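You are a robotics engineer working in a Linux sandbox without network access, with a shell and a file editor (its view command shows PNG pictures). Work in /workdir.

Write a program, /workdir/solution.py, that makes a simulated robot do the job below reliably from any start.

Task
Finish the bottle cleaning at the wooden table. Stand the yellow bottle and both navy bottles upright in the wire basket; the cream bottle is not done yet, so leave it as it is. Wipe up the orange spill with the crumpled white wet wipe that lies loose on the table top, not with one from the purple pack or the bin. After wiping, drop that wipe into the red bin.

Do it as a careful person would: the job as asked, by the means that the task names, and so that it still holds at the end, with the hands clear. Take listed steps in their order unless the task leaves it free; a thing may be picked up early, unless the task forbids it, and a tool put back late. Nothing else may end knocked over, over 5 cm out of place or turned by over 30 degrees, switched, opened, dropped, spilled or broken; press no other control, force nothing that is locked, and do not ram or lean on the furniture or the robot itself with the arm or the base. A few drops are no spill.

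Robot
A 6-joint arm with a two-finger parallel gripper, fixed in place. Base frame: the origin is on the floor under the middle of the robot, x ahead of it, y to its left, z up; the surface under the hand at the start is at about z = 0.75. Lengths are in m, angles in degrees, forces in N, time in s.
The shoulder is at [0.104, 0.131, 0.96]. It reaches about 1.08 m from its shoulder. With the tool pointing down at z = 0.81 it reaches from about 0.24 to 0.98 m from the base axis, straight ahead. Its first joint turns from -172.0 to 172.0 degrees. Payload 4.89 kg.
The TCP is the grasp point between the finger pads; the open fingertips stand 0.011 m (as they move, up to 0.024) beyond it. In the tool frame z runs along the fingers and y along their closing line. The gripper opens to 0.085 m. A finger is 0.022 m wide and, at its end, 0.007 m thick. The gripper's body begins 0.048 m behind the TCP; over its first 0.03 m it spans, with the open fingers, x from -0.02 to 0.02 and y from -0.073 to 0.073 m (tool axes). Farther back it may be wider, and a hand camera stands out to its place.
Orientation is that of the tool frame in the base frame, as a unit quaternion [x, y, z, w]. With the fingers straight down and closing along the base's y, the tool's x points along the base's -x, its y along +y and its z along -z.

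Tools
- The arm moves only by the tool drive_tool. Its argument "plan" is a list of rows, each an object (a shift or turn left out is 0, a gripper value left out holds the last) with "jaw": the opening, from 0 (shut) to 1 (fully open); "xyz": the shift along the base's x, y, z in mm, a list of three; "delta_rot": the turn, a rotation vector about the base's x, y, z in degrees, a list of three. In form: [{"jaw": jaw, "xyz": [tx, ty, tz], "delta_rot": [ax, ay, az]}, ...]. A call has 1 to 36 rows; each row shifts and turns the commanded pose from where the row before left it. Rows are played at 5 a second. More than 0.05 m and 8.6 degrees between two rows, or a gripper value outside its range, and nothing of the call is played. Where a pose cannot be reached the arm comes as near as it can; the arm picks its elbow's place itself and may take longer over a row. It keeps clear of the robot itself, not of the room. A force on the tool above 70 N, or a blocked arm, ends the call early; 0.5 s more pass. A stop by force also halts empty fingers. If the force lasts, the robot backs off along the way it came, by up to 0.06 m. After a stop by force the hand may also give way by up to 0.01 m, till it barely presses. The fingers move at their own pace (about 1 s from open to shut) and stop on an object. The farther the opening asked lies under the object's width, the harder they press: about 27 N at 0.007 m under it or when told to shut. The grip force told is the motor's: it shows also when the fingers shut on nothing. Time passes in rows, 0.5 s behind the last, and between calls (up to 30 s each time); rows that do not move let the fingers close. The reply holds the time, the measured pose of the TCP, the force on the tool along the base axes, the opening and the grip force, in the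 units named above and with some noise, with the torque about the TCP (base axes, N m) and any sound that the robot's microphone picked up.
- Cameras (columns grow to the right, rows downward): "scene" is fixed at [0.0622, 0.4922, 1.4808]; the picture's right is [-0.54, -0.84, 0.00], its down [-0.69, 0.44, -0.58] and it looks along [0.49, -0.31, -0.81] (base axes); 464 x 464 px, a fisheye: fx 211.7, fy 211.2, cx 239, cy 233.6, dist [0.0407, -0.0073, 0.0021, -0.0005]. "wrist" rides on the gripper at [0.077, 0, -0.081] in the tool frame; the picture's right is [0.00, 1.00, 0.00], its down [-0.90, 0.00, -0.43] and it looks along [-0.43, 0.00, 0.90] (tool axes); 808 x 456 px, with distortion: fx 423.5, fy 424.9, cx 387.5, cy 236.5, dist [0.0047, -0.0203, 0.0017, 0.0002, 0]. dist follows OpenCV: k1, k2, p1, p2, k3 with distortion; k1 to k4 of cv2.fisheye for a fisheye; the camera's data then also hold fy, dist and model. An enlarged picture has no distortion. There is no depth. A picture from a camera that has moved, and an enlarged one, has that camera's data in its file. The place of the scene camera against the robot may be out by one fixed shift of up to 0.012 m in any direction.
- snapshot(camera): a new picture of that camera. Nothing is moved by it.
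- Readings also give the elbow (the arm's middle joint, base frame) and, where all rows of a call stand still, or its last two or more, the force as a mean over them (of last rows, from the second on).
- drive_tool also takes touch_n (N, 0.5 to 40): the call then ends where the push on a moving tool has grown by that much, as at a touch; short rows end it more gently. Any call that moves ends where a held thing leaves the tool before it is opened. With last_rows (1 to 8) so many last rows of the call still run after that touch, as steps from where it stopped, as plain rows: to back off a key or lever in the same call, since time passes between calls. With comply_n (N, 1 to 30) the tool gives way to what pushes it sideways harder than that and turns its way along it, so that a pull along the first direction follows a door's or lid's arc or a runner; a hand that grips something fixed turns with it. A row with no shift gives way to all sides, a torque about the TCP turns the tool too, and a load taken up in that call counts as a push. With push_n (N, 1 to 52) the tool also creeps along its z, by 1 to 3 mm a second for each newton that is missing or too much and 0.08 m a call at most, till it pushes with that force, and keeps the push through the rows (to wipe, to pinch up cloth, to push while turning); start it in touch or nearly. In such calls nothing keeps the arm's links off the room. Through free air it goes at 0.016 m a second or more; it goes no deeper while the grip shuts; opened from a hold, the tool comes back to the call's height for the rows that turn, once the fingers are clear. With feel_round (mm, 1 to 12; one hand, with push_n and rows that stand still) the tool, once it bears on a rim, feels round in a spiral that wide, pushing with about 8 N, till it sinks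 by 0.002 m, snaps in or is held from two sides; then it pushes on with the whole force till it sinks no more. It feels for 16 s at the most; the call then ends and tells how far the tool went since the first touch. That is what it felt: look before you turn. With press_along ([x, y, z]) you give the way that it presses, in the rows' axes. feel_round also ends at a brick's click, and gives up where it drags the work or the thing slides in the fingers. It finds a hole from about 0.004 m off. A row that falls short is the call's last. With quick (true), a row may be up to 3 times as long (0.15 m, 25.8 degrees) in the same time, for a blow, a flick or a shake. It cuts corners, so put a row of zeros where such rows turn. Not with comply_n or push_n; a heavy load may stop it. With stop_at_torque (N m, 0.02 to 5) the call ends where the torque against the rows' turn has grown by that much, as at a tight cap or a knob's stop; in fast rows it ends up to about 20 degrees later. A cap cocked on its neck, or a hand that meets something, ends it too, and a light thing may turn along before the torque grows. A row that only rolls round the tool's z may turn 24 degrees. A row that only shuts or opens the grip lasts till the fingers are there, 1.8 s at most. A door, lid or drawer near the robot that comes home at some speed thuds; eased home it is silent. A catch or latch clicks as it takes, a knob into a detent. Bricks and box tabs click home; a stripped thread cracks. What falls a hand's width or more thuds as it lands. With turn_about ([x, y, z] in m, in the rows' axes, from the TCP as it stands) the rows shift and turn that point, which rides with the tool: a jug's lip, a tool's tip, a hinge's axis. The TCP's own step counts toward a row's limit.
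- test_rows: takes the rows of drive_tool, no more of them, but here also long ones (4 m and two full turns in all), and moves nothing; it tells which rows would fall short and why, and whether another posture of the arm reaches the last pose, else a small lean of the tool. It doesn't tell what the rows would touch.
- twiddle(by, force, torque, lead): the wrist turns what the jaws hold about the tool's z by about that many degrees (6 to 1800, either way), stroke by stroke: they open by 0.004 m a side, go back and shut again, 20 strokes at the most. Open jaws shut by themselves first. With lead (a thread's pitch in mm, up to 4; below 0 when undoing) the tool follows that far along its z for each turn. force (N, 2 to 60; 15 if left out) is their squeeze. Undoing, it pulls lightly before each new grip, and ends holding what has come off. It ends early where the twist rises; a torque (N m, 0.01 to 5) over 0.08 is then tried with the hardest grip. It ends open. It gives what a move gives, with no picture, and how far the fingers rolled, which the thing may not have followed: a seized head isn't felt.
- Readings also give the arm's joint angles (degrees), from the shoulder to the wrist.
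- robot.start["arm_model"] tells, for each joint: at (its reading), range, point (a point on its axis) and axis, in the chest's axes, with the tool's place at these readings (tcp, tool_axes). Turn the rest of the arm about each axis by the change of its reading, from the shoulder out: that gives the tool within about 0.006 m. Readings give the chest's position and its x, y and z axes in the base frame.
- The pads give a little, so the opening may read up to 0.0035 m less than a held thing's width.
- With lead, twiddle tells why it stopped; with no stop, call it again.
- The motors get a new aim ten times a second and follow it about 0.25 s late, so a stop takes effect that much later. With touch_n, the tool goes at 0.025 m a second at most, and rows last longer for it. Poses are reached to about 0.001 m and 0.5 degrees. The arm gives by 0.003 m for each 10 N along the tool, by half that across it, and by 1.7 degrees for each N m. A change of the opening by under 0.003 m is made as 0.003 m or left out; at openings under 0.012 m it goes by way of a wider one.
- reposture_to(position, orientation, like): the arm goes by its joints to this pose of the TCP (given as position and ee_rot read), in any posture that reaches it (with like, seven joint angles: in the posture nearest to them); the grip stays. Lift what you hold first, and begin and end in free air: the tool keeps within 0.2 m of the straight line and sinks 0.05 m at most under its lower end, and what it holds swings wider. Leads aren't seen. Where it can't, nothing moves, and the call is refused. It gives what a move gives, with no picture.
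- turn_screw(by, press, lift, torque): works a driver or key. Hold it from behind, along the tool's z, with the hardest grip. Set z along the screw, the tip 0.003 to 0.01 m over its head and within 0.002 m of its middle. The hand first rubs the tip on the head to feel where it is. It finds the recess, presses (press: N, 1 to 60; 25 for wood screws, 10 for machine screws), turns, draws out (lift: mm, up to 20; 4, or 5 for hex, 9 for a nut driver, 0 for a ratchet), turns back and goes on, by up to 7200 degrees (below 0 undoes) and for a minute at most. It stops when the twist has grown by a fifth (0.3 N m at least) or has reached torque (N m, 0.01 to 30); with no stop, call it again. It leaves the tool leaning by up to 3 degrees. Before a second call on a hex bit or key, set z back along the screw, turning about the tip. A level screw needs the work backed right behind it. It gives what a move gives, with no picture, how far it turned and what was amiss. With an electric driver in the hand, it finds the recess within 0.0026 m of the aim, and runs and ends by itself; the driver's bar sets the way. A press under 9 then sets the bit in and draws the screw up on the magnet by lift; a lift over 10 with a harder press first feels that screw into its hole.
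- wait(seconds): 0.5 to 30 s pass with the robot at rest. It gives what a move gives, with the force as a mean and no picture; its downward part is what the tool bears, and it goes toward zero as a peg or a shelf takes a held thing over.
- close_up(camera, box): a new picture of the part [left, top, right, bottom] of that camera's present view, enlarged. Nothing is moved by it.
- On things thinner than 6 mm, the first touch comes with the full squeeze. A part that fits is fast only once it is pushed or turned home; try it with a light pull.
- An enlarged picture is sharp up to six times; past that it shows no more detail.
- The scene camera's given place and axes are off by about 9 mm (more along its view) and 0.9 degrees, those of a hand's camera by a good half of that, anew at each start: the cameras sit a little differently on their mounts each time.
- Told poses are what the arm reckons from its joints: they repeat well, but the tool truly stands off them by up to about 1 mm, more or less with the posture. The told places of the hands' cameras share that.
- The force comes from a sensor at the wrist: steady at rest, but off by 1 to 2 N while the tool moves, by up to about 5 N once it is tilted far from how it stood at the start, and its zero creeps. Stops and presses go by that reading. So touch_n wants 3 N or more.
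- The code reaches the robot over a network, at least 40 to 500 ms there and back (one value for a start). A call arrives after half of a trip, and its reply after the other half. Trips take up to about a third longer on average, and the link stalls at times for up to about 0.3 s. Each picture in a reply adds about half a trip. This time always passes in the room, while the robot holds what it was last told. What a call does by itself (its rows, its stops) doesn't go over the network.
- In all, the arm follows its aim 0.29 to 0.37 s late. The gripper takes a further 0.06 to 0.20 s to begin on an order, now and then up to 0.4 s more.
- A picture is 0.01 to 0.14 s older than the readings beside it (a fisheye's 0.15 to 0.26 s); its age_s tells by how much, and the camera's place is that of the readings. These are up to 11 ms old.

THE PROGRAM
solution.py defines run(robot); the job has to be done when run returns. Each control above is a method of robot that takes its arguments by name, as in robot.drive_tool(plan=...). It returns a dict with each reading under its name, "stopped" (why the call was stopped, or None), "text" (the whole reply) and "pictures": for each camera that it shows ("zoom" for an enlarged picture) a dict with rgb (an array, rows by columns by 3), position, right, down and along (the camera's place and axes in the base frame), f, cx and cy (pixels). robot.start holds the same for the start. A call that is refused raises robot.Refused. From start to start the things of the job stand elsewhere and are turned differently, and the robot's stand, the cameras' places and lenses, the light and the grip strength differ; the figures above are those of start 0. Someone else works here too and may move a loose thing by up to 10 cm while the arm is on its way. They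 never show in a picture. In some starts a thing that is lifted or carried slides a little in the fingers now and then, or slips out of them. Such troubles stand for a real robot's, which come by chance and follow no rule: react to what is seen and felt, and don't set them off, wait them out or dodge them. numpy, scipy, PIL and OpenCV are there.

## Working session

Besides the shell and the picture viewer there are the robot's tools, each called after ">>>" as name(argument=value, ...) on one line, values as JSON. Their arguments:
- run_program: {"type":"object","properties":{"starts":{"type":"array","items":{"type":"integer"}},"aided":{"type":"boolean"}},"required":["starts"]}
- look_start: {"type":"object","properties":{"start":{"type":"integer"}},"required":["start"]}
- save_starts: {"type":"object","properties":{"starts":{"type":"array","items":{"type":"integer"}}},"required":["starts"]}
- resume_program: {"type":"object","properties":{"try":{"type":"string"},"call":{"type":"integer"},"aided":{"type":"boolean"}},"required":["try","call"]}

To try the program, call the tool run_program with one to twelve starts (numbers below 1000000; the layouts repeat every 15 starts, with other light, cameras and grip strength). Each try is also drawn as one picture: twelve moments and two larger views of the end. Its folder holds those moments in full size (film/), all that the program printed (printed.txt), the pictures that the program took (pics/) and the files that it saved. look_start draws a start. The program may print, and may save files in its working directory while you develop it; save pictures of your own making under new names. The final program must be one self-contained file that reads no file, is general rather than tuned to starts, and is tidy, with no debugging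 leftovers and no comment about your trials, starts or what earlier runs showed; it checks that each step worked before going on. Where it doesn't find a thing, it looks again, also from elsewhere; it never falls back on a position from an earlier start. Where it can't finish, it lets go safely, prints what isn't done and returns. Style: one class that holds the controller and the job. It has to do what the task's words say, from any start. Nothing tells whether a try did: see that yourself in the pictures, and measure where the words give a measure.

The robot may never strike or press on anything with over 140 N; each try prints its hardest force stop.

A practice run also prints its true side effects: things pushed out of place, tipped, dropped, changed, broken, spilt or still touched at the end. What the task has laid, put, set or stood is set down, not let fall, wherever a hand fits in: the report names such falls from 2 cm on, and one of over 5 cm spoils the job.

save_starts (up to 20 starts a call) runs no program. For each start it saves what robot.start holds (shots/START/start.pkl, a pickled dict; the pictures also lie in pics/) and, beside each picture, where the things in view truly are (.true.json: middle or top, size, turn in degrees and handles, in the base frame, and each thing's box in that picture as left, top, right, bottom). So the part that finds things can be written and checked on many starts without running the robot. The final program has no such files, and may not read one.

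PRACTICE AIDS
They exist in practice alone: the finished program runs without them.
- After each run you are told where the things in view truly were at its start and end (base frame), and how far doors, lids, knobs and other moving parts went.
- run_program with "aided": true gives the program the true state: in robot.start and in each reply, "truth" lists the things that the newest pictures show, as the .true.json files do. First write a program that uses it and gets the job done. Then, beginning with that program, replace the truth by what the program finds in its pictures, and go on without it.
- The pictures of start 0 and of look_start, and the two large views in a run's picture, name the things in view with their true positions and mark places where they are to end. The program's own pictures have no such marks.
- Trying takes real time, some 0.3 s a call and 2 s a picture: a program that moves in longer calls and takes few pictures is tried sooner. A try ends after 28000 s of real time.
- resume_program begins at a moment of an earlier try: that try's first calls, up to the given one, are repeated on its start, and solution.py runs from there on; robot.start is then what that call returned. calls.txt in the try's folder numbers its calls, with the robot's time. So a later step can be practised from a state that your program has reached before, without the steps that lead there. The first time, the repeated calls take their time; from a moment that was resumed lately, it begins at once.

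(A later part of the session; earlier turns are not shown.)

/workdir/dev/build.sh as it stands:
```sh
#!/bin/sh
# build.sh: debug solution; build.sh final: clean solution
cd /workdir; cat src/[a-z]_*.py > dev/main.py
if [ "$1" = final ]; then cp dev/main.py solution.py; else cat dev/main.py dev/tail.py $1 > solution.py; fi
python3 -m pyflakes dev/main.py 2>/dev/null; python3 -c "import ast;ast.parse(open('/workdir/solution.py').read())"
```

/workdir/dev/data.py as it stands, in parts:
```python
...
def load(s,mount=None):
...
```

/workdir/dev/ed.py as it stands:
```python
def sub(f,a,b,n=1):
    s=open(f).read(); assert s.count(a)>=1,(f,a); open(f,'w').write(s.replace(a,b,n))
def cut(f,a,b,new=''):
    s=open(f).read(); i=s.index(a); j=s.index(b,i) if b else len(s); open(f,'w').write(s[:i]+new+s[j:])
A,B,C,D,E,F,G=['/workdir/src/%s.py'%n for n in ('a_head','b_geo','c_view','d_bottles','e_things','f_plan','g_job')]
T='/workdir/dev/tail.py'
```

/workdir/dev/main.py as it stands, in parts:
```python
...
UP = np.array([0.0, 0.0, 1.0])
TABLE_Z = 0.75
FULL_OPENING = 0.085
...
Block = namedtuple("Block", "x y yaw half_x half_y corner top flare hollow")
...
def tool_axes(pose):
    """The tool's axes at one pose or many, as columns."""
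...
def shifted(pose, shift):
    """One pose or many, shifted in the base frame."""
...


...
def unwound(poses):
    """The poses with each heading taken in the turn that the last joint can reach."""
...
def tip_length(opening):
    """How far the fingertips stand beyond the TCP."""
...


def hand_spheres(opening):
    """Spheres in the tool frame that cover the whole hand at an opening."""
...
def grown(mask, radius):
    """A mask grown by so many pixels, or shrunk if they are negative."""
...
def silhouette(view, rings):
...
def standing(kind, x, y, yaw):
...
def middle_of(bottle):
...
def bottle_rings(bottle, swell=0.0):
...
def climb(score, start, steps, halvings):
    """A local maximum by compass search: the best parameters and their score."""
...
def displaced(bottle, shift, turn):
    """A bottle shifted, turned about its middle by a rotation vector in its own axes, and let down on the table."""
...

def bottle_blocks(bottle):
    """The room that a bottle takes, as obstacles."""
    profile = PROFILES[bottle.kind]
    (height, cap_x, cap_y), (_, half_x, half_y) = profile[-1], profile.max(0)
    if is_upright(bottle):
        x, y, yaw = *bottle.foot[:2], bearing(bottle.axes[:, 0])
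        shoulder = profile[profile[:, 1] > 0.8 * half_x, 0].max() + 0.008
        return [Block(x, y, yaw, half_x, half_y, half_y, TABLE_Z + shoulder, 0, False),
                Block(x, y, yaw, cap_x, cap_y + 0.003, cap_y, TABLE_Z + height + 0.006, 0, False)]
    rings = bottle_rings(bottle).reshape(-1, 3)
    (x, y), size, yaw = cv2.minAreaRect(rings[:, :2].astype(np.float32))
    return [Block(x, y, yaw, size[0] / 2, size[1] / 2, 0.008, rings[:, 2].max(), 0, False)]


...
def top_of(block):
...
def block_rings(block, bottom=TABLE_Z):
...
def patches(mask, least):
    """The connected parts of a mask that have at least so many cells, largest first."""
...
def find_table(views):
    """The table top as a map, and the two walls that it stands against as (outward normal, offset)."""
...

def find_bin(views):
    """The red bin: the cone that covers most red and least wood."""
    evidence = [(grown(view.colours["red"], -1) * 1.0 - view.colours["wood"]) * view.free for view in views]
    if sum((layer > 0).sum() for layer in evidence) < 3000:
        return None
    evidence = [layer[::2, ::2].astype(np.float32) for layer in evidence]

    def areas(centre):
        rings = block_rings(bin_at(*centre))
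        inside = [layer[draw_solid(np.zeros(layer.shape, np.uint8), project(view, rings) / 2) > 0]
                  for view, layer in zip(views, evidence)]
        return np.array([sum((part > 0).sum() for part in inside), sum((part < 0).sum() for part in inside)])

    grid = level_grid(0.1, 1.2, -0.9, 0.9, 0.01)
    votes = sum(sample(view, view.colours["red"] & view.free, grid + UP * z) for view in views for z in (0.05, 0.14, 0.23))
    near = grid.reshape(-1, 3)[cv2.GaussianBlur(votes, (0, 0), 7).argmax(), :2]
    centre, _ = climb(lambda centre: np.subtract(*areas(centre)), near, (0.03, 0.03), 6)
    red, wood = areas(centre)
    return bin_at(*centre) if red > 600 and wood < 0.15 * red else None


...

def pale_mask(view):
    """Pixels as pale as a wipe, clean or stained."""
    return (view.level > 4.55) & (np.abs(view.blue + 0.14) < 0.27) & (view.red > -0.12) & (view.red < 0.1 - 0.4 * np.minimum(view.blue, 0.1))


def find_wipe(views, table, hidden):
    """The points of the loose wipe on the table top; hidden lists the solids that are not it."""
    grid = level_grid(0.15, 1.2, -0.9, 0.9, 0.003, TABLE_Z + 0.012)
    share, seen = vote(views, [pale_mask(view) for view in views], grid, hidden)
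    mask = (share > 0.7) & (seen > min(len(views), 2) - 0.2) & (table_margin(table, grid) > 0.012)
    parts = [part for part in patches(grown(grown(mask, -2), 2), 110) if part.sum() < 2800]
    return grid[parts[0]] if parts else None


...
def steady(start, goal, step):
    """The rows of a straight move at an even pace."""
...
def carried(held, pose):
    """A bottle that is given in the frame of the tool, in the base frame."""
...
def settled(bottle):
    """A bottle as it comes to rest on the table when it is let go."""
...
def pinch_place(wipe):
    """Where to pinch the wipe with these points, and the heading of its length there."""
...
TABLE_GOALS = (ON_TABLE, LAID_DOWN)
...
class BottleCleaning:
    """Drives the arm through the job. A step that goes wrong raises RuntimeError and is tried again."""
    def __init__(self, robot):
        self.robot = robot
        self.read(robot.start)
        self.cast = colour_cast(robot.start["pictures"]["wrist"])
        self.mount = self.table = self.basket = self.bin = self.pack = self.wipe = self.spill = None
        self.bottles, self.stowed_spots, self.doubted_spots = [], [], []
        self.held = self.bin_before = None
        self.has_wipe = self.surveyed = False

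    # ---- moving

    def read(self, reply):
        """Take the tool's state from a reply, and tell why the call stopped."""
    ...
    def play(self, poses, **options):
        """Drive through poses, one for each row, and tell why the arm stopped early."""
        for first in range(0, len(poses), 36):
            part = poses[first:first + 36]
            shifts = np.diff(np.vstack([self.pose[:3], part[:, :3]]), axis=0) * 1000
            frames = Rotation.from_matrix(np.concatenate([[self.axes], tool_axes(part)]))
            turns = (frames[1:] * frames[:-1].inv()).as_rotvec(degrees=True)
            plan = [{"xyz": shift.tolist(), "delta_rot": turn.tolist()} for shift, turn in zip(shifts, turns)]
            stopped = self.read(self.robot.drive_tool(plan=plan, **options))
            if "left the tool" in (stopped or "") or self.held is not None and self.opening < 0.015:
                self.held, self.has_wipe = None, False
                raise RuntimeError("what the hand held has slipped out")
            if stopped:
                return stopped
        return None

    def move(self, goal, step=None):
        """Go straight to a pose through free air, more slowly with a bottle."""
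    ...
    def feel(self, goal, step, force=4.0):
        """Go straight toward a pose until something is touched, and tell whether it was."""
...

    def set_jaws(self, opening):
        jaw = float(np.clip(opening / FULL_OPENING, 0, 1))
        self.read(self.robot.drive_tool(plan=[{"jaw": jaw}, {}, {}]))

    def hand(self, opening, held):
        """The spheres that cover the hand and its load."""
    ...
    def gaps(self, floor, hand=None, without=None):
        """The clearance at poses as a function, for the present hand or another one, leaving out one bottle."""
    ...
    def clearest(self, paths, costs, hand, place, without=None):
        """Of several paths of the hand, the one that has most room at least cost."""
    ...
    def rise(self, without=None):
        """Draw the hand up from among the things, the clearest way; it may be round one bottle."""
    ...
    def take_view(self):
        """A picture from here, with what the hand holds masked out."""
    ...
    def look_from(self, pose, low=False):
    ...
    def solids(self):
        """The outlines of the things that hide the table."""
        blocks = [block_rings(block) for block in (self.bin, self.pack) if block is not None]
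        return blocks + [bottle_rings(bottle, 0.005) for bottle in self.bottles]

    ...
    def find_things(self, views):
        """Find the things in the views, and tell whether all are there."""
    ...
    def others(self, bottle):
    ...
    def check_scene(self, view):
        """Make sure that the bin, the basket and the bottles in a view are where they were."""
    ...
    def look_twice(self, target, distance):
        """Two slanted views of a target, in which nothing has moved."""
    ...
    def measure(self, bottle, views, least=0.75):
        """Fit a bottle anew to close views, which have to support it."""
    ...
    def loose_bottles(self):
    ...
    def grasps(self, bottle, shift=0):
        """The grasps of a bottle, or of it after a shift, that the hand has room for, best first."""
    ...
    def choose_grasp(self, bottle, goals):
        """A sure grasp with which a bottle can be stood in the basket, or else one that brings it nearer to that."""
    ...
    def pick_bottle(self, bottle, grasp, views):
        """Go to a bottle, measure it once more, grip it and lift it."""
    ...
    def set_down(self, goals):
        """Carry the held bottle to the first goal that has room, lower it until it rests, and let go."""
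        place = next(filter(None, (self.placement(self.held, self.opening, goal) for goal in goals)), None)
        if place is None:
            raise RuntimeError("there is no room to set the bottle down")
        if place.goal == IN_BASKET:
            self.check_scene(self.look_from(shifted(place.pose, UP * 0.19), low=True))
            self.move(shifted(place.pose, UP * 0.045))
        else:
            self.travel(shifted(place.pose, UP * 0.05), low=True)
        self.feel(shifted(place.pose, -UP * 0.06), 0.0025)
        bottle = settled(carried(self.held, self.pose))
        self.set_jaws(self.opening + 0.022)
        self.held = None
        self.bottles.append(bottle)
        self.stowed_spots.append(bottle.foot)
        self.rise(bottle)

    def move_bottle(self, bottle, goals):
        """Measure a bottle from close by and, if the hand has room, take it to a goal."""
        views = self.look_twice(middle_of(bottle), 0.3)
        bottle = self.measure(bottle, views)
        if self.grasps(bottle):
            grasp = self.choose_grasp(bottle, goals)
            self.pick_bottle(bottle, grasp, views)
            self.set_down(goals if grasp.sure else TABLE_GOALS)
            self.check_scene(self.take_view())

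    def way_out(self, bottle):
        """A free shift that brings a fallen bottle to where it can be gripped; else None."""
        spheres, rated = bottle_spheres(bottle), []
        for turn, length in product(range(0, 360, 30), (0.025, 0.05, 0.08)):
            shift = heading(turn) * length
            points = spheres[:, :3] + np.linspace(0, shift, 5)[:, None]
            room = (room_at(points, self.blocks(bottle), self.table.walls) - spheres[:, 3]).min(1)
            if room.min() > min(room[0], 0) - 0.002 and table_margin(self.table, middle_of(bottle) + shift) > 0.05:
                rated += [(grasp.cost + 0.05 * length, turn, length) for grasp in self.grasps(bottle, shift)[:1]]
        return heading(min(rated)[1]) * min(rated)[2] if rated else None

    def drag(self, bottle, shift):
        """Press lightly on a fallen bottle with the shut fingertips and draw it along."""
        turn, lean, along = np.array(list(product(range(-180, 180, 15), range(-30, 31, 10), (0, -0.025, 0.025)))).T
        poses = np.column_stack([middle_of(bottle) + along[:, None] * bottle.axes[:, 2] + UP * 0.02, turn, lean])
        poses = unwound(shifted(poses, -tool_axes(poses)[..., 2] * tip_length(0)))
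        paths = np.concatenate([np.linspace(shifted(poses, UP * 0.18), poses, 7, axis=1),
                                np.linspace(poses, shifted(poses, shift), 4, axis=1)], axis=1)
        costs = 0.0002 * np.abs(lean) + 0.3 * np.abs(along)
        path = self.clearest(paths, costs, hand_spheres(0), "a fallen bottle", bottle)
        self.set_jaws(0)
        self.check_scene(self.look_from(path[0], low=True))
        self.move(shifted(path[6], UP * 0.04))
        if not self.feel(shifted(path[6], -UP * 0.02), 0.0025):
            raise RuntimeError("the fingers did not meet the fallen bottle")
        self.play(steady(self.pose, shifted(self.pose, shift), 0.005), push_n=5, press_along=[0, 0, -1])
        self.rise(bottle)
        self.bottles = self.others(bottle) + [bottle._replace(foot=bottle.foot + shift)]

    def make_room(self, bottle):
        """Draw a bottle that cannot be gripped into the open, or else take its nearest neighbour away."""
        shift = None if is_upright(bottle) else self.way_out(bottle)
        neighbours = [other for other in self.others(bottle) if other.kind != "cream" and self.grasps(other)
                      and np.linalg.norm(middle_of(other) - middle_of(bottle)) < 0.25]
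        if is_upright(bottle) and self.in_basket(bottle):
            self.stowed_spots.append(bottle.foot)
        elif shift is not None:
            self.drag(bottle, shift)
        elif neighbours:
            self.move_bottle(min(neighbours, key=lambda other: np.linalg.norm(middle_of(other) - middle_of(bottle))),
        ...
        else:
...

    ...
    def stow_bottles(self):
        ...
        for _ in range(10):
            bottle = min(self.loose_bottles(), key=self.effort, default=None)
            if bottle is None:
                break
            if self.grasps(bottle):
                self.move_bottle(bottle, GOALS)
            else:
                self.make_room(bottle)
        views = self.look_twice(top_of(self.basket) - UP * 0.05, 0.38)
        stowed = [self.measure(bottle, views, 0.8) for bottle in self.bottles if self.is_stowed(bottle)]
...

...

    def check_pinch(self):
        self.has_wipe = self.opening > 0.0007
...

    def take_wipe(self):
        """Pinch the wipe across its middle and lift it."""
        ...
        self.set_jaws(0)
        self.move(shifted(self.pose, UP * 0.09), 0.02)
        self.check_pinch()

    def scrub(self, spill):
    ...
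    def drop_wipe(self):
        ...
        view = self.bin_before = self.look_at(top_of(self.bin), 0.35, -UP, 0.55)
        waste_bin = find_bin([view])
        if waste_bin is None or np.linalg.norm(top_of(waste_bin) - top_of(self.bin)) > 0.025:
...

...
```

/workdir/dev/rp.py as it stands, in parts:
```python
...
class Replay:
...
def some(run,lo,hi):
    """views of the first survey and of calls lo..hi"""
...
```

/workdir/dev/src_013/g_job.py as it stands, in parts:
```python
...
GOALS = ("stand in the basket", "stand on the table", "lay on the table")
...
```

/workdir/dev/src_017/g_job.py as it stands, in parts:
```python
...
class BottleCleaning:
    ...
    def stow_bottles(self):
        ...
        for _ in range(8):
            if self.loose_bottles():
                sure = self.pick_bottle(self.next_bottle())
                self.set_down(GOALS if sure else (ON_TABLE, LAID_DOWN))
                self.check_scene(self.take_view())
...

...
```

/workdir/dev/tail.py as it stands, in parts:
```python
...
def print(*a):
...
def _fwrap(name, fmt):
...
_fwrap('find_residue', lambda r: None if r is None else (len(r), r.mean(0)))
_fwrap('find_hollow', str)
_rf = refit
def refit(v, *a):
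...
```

```bash
cd /workdir/dev; python3 - <<'E'
from ed import *
cut(E,'def pale_mask','def find_wipe','''def pale_mask(view):
    """Pixels as pale as a wipe, clean or stained, and much paler than what is round them."""
    side = int(view.lens[0, 0] * 0.09 / max(view.place[2] - TABLE_Z, 0.1))
    contrast = cv2.morphologyEx(view.level + view.blue, cv2.MORPH_TOPHAT, np.ones((side, side), np.uint8))
    greyish = (np.abs(view.blue + 0.15) < 0.28) & (view.red > -0.12) & (view.red < 0.2 - 0.4 * view.blue)
    return greyish & (view.level > 4.1) & (contrast > 0.95)


''')
sub(E,'patches(grown(grown(mask, -2), 2), 110)','patches(grown(grown(mask, -1), 2), 140)')
sub(E,'''def find_bin(views):
    """The red bin: the cone that covers most red and least wood."""''','''def find_bin(views, earlier):
    """The red bin: the cone that covers most red and least wood; else None."""''')
sub(E,'''    near = grid.reshape(-1, 3)[cv2.GaussianBlur(votes, (0, 0), 7).argmax(), :2]
    centre, _ = climb(lambda centre: np.subtract(*areas(centre)), near, (0.03, 0.03), 6)
''','''    starts = [grid.reshape(-1, 3)[cv2.GaussianBlur(votes, (0, 0), 7).argmax()]] + ([top_of(earlier)] if earlier else [])
    centre, _ = max((climb(lambda centre: np.subtract(*areas(centre)), start[:2], (0.03, 0.03), 6) for start in starts),
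                    key=lambda result: result[1])
''')
s=open(G).read().replace('find_bin(views)','find_bin(views, self.bin)').replace('find_bin([view])','find_bin([view], self.bin)');open(G,'w').write(s)
sub(G,'''        blocks = [block_rings(block) for block in (self.bin, self.pack) if block is not None]
''','''        blocks = [block_rings(block) for block in (self.basket, self.bin, self.pack) if block is not None]
''')
# wipe loss is checked in play
sub(G,'''            if "left the tool" in (stopped or "") or self.held is not None and self.opening < 0.015:
''','''            least = 0.015 if self.held is not None else 0.0007 if self.has_wipe else -np.inf
            if self.opening < least or "left the tool" in (stopped or ""):
''')
cut(G,'    def check_pinch','    def take_wipe','')
sub(G,'''        self.move(shifted(self.pose, UP * 0.09), 0.02)
        self.check_pinch()
''','''        self.has_wipe = True
        self.move(shifted(self.pose, UP * 0.09), 0.02)
''')
s=open(G).read().replace('        self.check_pinch()\n','');open(G,'w').write(s)
sub(G,'''    def set_jaws(self, opening):
        jaw = float(np.clip(opening / FULL_OPENING, 0, 1))
        self.read(self.robot.drive_tool(plan=[{"jaw": jaw}, {}, {}]))
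''','''    def set_jaws(self, opening, sink=0.0):
        jaw = float(np.clip(opening / FULL_OPENING, 0, 1))
        self.read(self.robot.drive_tool(plan=[{"jaw": jaw, "xyz": [0, 0, -1000 * sink]}, {}, {}]))
''')
sub(G,'''        bottle = settled(carried(self.held, self.pose))
        self.set_jaws(self.opening + 0.022)
        self.held = None
        self.bottles.append(bottle)
        self.stowed_spots.append(bottle.foot)
        self.rise(bottle)
''','''        self.release_bottle()

    def release_bottle(self):
        """Open the jaws, sinking as far as the fingertips draw back, and see that the bottle stays behind."""
        bottle, opening = settled(carried(self.held, self.pose)), self.opening + 0.022
        self.held = None
        self.bottles.append(bottle)
        self.stowed_spots.append(bottle.foot)
        for sink in (0.004, 0.007, 0.007):
            self.set_jaws(opening, sink)
            before = self.take_view()
            self.move(shifted(self.pose, UP * 0.015), 0.01)
            if sameness(before, self.take_view(), bottle) < 0.93:
                break
            self.feel(shifted(before.pose, UP * sink), 0.0025)
            self.set_jaws(0)
        self.set_jaws(opening)
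        self.rise(bottle)
''')
sub(D,'def bottle_blocks','''def sameness(before, after, bottle):
    """How nearly a bottle fills the same pixels in two views: close to 1 if it has ridden along with the hand."""
    region = silhouette(before, bottle_rings(bottle, 0.015)) & before.free
    first, second = (grown(grown(view.colours[bottle.kind], 2), -2) & region for view in (before, after))
    return (first & second).sum() / max((first | second).sum(), 1000)


def bottle_blocks''')
cut(G,'    def move_bottle','    def way_out','''    def move_bottle(self, bottle, goals):
        """Measure a bottle from close by and take it to a goal, or else make room for the hand."""
        views = self.look_twice(middle_of(bottle), 0.3)
        bottle = self.measure(bottle, views)
        if self.grasps(bottle):
            grasp = self.choose_grasp(bottle, goals)
            self.pick_bottle(bottle, grasp, views)
            self.set_down(goals if grasp.sure else TABLE_GOALS)
            self.check_scene(self.take_view())
        else:
            self.make_room(bottle)

''')
sub(G,'''            bottle = min(self.loose_bottles(), key=self.effort, default=None)
            if bottle is None:
                break
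            if self.grasps(bottle):
                self.move_bottle(bottle, GOALS)
            else:
                self.make_room(bottle)
''','''            if self.loose_bottles():
                self.move_bottle(min(self.loose_bottles(), key=self.effort), GOALS)
''')
cut(G,'    def drag(self','    def make_room','''    def drag(self, bottle, shift):
        """Press lightly behind the crest of a fallen bottle with the shut fingertips, and draw it along."""
        turn, lean, along, behind = np.array(list(product(range(-180, 180, 15), range(-30, 31, 10), (0, -0.025, 0.025),
                                                          (0.014, 0.007, 0)))).T
        spots = middle_of(bottle) + np.outer(along, bottle.axes[:, 2]) - np.outer(behind, shift / np.linalg.norm(shift))
        poses = np.column_stack([spots + UP * 0.02, turn, lean])
        lowest_edge = np.outer(np.sign(lean), (0.011, 0, 0)) + (0, 0, tip_length(0))
        poses = unwound(shifted(poses, -np.einsum("nij,nj->ni", tool_axes(poses), lowest_edge)))
        paths = np.concatenate([np.linspace(shifted(poses, UP * 0.18), poses, 7, axis=1),
                                np.linspace(poses, shifted(poses, shift), 4, axis=1)], axis=1)
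        costs = 0.0002 * np.abs(lean) + 0.2 * np.abs(along) - 2 * behind + self.chance.uniform(0, 0.01, len(poses))
        path = self.clearest(paths, costs, hand_spheres(0), "a fallen bottle", bottle)
        self.set_jaws(0)
        self.check_scene(self.look_from(path[0], low=True))
        self.move(shifted(path[6], UP * 0.04))
        if not self.feel(shifted(path[6], -UP * 0.02), 0.0025):
            raise RuntimeError("the fingers did not meet the fallen bottle")
        stroke = np.vstack([[self.pose] * 3, steady(self.pose, shifted(self.pose, shift), 0.003)])
        self.play(stroke, push_n=5, press_along=[0, 0, -1])
        self.rise(bottle)
        self.bottles = self.others(bottle) + [bottle._replace(foot=bottle.foot + shift)]

''')
sub(G,'''        self.has_wipe = self.surveyed = False
''','''        self.has_wipe = self.surveyed = False
        self.chance = np.random.default_rng(0)
''')
sub(T,"_fwrap('find_hollow', str)","_fwrap('find_hollow', str)\n_fwrap('sameness', lambda r: round(float(r), 2))")
E
cd ..; sh dev/build.sh; cd dev; python3 - <<'E'
from rp import *
print(tool_axes([0,0,0,0,20]).round(2), tool_axes([0,0,0,0,20])@[.011,0,0])
for f in sorted(glob.glob('/tmp/w_*used.pkl'))+['/tmp/w_017_start50_first.pkl']:
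    U,table,hid,bk,w=pickle.load(open(f,'rb'));w=find_wipe(U,table,hid+[block_rings(Block(*bk))]);print(f,len(w),pinch_place(w))
L,V,W=some('018_start59',99,121);j=BottleCleaning(Replay(L));j.table=find_table(V[:4]);j.find_things(V)
j.bottles=[b for b in j.bottles if b.kind=='cream']+[standing('navy',.434,-.275,-40)]
b=displaced(standing('navy',.325,-.375,161),0,(90,0,0));j.bottles.append(b);print(middle_of(b),b.axes[:,2])
w=j.way_out(b);print(w)
c=j.clearest
def cl(*a):
    p=c(*a);print(p[6],j.gaps(0,a[2],b)(p).min());raise KeyError
j.clearest=cl
for k in range(4):
    t=time.time()
    try:j.drag(b,w)
    except KeyError: print(time.time()-t)
E
```

```text
[[-0.94  0.    0.34]
 [ 0.    1.    0.  ]
 [-0.34  0.   -0.94]] [-0.01   0.    -0.004]
/tmp/w_018_start57_used.pkl 568 (array([ 0.67 , -0.36 ,  0.762]), 161.14093914219222)
/tmp/w_018_start58_used.pkl 568 (array([ 0.629, -0.23 ,  0.762]), 94.53005045608698)
/tmp/w_018_start59_used.pkl 292 (array([ 0.447, -0.057,  0.762]), 53.90951722325155)
/tmp/w_017_start50_first.pkl 742 (array([ 0.721, -0.289,  0.762]), -137.69553902230783)
[ 0.325 -0.375  0.771] [0.326 0.946 0.   ]
[0.05 0.   0.  ]
[  0.316  -0.375   0.818   0.    -20.   ] 0.00436320134521694
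1.0215673446655273
[  0.32   -0.374   0.818  15.    -30.   ] 0.006343016848785454
1.038428783416748
[  0.316  -0.374   0.818 -15.    -20.   ] 0.005217565912350677
1.0407519340515137
[  0.32   -0.376   0.818 -15.    -30.   ] 0.005451386769062521
0.9976069927215576
```

```bash
cd /workdir; ls; wc -l src/*.py solution.py; cat dev/build.sh; cat src/a_head.py src/b_geo.py
```

```text
dev
pics
runs
shots
solution.py
src
start0
    18 src/a_head.py
   135 src/b_geo.py
   176 src/c_view.py
   255 src/d_bottles.py
   231 src/e_things.py
   217 src/f_plan.py
   589 src/g_job.py
  1707 solution.py
  3328 total
#!/bin/sh
# build.sh: debug solution; build.sh final: clean solution
cd /workdir; cat src/[a-z]_*.py > dev/main.py
if [ "$1" = final ]; then cp dev/main.py solution.py; else cat dev/main.py dev/tail.py $1 > solution.py; fi
python3 -m pyflakes dev/main.py 2>/dev/null; python3 -c "import ast;ast.parse(open('/workdir/solution.py').read())"
"""Stand the yellow and navy bottles in the wire basket, wipe up the spill, and bin the wipe.

A pose of the hand is (x, y, z, heading, lean): the fingers lean from straight down toward the heading, and the
jaws always close along a level line. Lengths are in m, angles in degrees. All things are found with the wrist camera.
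"""
from collections import namedtuple
from itertools import combinations, product
from types import SimpleNamespace

import cv2
import numpy as np
from scipy import ndimage, optimize
from scipy.spatial.transform import Rotation

UP = np.array([0.0, 0.0, 1.0])
TABLE_Z = 0.75
FULL_OPENING = 0.085


# ---------------------------------------------------------------- the arm and the room round it

SHOULDER = np.array([0.06, 0.0, 0.96])
UPPER_ARM, FOREARM, SIDE_STEP, WRIST_LINK, HAND_LENGTH = 0.425, 0.392, 0.134, 0.1, 0.242
JOINT_LOW = np.array([-150, -45, 14, -55, 22, -168])
JOINT_HIGH = np.array([150, 105, 145, 260, 158, 168])

# Spheres (x, y, z, radius) in the tool frame that cover the gripper's body and its camera.
HAND_BODY = np.array([(0, 0, z, 0.041) for z in np.arange(-0.11, -0.28, -0.025)] +
                     [(0.084, 0, -0.1, 0.024), (0.058, 0, -0.117, 0.012), (-0.04, 0, -0.094, 0.022),
                      (-0.04, 0, -0.114, 0.022), (0, -0.018, -0.074, 0.026), (0, 0.018, -0.074, 0.026)])

# An obstacle on the table: a rounded rectangle up to a height, narrower toward its foot by the flare, solid or hollow.
Block = namedtuple("Block", "x y yaw half_x half_y corner top flare hollow")


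def heading(angle):
    """The level unit vector at an angle from the base's x."""
    radians = np.radians(angle)
    return np.stack([np.cos(radians), np.sin(radians), np.zeros_like(radians)], -1)


def bearing(vector):
    return float(np.degrees(np.arctan2(vector[1], vector[0])))


def wrap(angle, period=360.0):
    return (angle + period / 2) % period - period / 2


def tool_axes(pose):
    """The tool's axes at one pose or many, as columns."""
    pose = np.asarray(pose, float)
    ahead, side = heading(pose[..., 3]), heading(pose[..., 3] + 90)
    lean = np.radians(pose[..., 4:5])
    z = ahead * np.sin(lean) - UP * np.cos(lean)
    return np.stack([np.cross(side, z), side, z], -1)


def shifted(pose, shift):
    """One pose or many, shifted in the base frame."""
    pose = np.array(pose, float)
    pose[..., :3] += shift
    return pose


def solve_arm(poses):
    """The joint angles at poses, and the centres and radii of spheres that cover the arm there."""
    axes = tool_axes(poses)
    wrist = poses[:, :3] - HAND_LENGTH * axes[..., 2] - SHOULDER
    out = np.sqrt(np.maximum(wrist[:, 0] ** 2 + wrist[:, 1] ** 2 - SIDE_STEP ** 2, 1e-6))
    q1 = np.degrees(np.arctan2(wrist[:, 1], wrist[:, 0]) - np.arctan2(SIDE_STEP, out))
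    ahead, side = heading(q1), heading(q1 + 90)
    link = np.cross(axes[..., 2], side)
    link /= np.linalg.norm(link, axis=1, keepdims=True) + 1e-9
    link_out = (link * ahead).sum(1)
    r, h = out - WRIST_LINK * link_out, wrist[:, 2] - WRIST_LINK * link[:, 2]
    q3 = np.arccos(np.clip((r * r + h * h - UPPER_ARM ** 2 - FOREARM ** 2) / (2 * UPPER_ARM * FOREARM), -1, 1))
    q2 = np.arctan2(r, h) - np.arctan2(FOREARM * np.sin(q3), UPPER_ARM + FOREARM * np.cos(q3))
    q4 = q2 + q3 + np.arctan2(link[:, 2], link_out)
    q5 = np.arccos((side * axes[..., 2]).sum(1))
    q6 = np.arctan2((axes[..., 1] * link).sum(1), -(axes[..., 0] * link).sum(1))
    joints = np.column_stack([q1, np.degrees(np.column_stack([q2, q3, q4, q5, q6]))])
    elbow = SHOULDER + UPPER_ARM * (ahead * np.sin(q2)[:, None] + UP * np.cos(q2)[:, None])
    wrist = wrist + SHOULDER
    knee = wrist - WRIST_LINK * link
    fore_end = knee - SIDE_STEP * side
    chain = [(SHOULDER + 0.138 * side, elbow + 0.138 * side, 8, 0.062), (elbow, fore_end, 9, 0.055),
             (fore_end - 0.01 * side, knee + 0.02 * side, 4, 0.05), (knee - 0.02 * link, wrist, 4, 0.048)]
    centres = [a[:, None] + (b - a)[:, None] * np.linspace(0, 1, n)[:, None] for a, b, n, _ in chain]
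    return joints, np.concatenate(centres, 1), np.concatenate([[radius] * n for _, _, n, radius in chain])


def unwound(poses):
    """The poses with each heading taken in the turn that the last joint can reach."""
    poses = np.array(poses, float).reshape(-1, 5)
    joints = solve_arm(poses)[0]
    reachable = joints[:, 0] - joints[:, 5]
    poses[:, 3] = reachable + wrap(poses[:, 3] - reachable)
    return poses


def tip_length(opening):
    """How far the fingertips stand beyond the TCP."""
    return np.interp(opening, [0, 0.02, 0.043, 0.068, 0.085], [0.024, 0.0238, 0.022, 0.0165, 0.011])


def hand_spheres(opening):
    """Spheres in the tool frame that cover the whole hand at an opening."""
    tip, half = tip_length(opening), opening / 2
    balls = list(HAND_BODY)
    for s in (-1, 1):
        balls += [(x, s * (half + 0.006), tip - z, 0.007) for x in (-0.006, 0.006) for z in (0.005, 0.016, 0.027)]
        balls += [(0, s * (half + 0.017), tip - 0.05, 0.019), (0, s * (0.52 * half + 0.037), tip - 0.07, 0.02),
                  (0, s * (0.2 * half + 0.046), tip - 0.095, 0.02)]
    return np.array(balls)


def outline_distance(points, block):
    """How far points lie outside a block's outline, seen from above."""
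    rel = points[..., :2] - (block.x, block.y)
    c, s = np.cos(np.radians(block.yaw)), np.sin(np.radians(block.yaw))
    u = np.abs(rel[..., 0] * c + rel[..., 1] * s) - block.half_x + block.corner
    v = np.abs(rel[..., 1] * c - rel[..., 0] * s) - block.half_y + block.corner
    return np.hypot(np.maximum(u, 0), np.maximum(v, 0)) + np.minimum(np.maximum(u, v), 0) - block.corner


def block_distance(points, block):
    above = points[..., 2] - block.top
    aside = outline_distance(points, block) + block.flare * np.maximum(-above, 0)
    if block.hollow:
        aside = np.abs(aside) - 0.004
    return np.hypot(np.maximum(aside, 0), np.maximum(above, 0)) + np.minimum(np.maximum(aside, above), 0)


def room_at(points, blocks, walls):
    """How far points lie from the nearest block or wall."""
    distances = [offset - points @ normal for normal, offset in walls] + [block_distance(points, block) for block in blocks]
    return np.min([np.ones(points.shape[:-1]), *distances], axis=0)


def clearance(poses, hand, blocks, walls, floor):
    """Per pose, the least gap to blocks and walls, or twice that of the hand to a floor; -1 where out of reach."""
    joints, arm, radii = solve_arm(poses)
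    balls = poses[:, None, :3] + hand[:, :3] @ tool_axes(poses).transpose(0, 2, 1)
    room = room_at(np.concatenate([balls, arm], 1), blocks, walls)
    over_floor = np.concatenate([balls[..., 2] - floor, arm[..., 2] - TABLE_Z], 1)
    radii = np.r_[hand[:, 3], radii]
    gaps = np.minimum(room - radii, 2 * (over_floor - radii)).min(1)
    to_upper_arm = np.linalg.norm(balls[:, :10, None] - arm[:, None, :8], axis=-1).min((1, 2))
    to_column = np.linalg.norm(balls[..., :2] - SHOULDER[:2], axis=-1).min(1)
    reached = ((joints > JOINT_LOW) & (joints < JOINT_HIGH)).all(1) & (to_upper_arm > 0.14) & (to_column > 0.16)
    return np.where(reached, gaps, -1.0)
```

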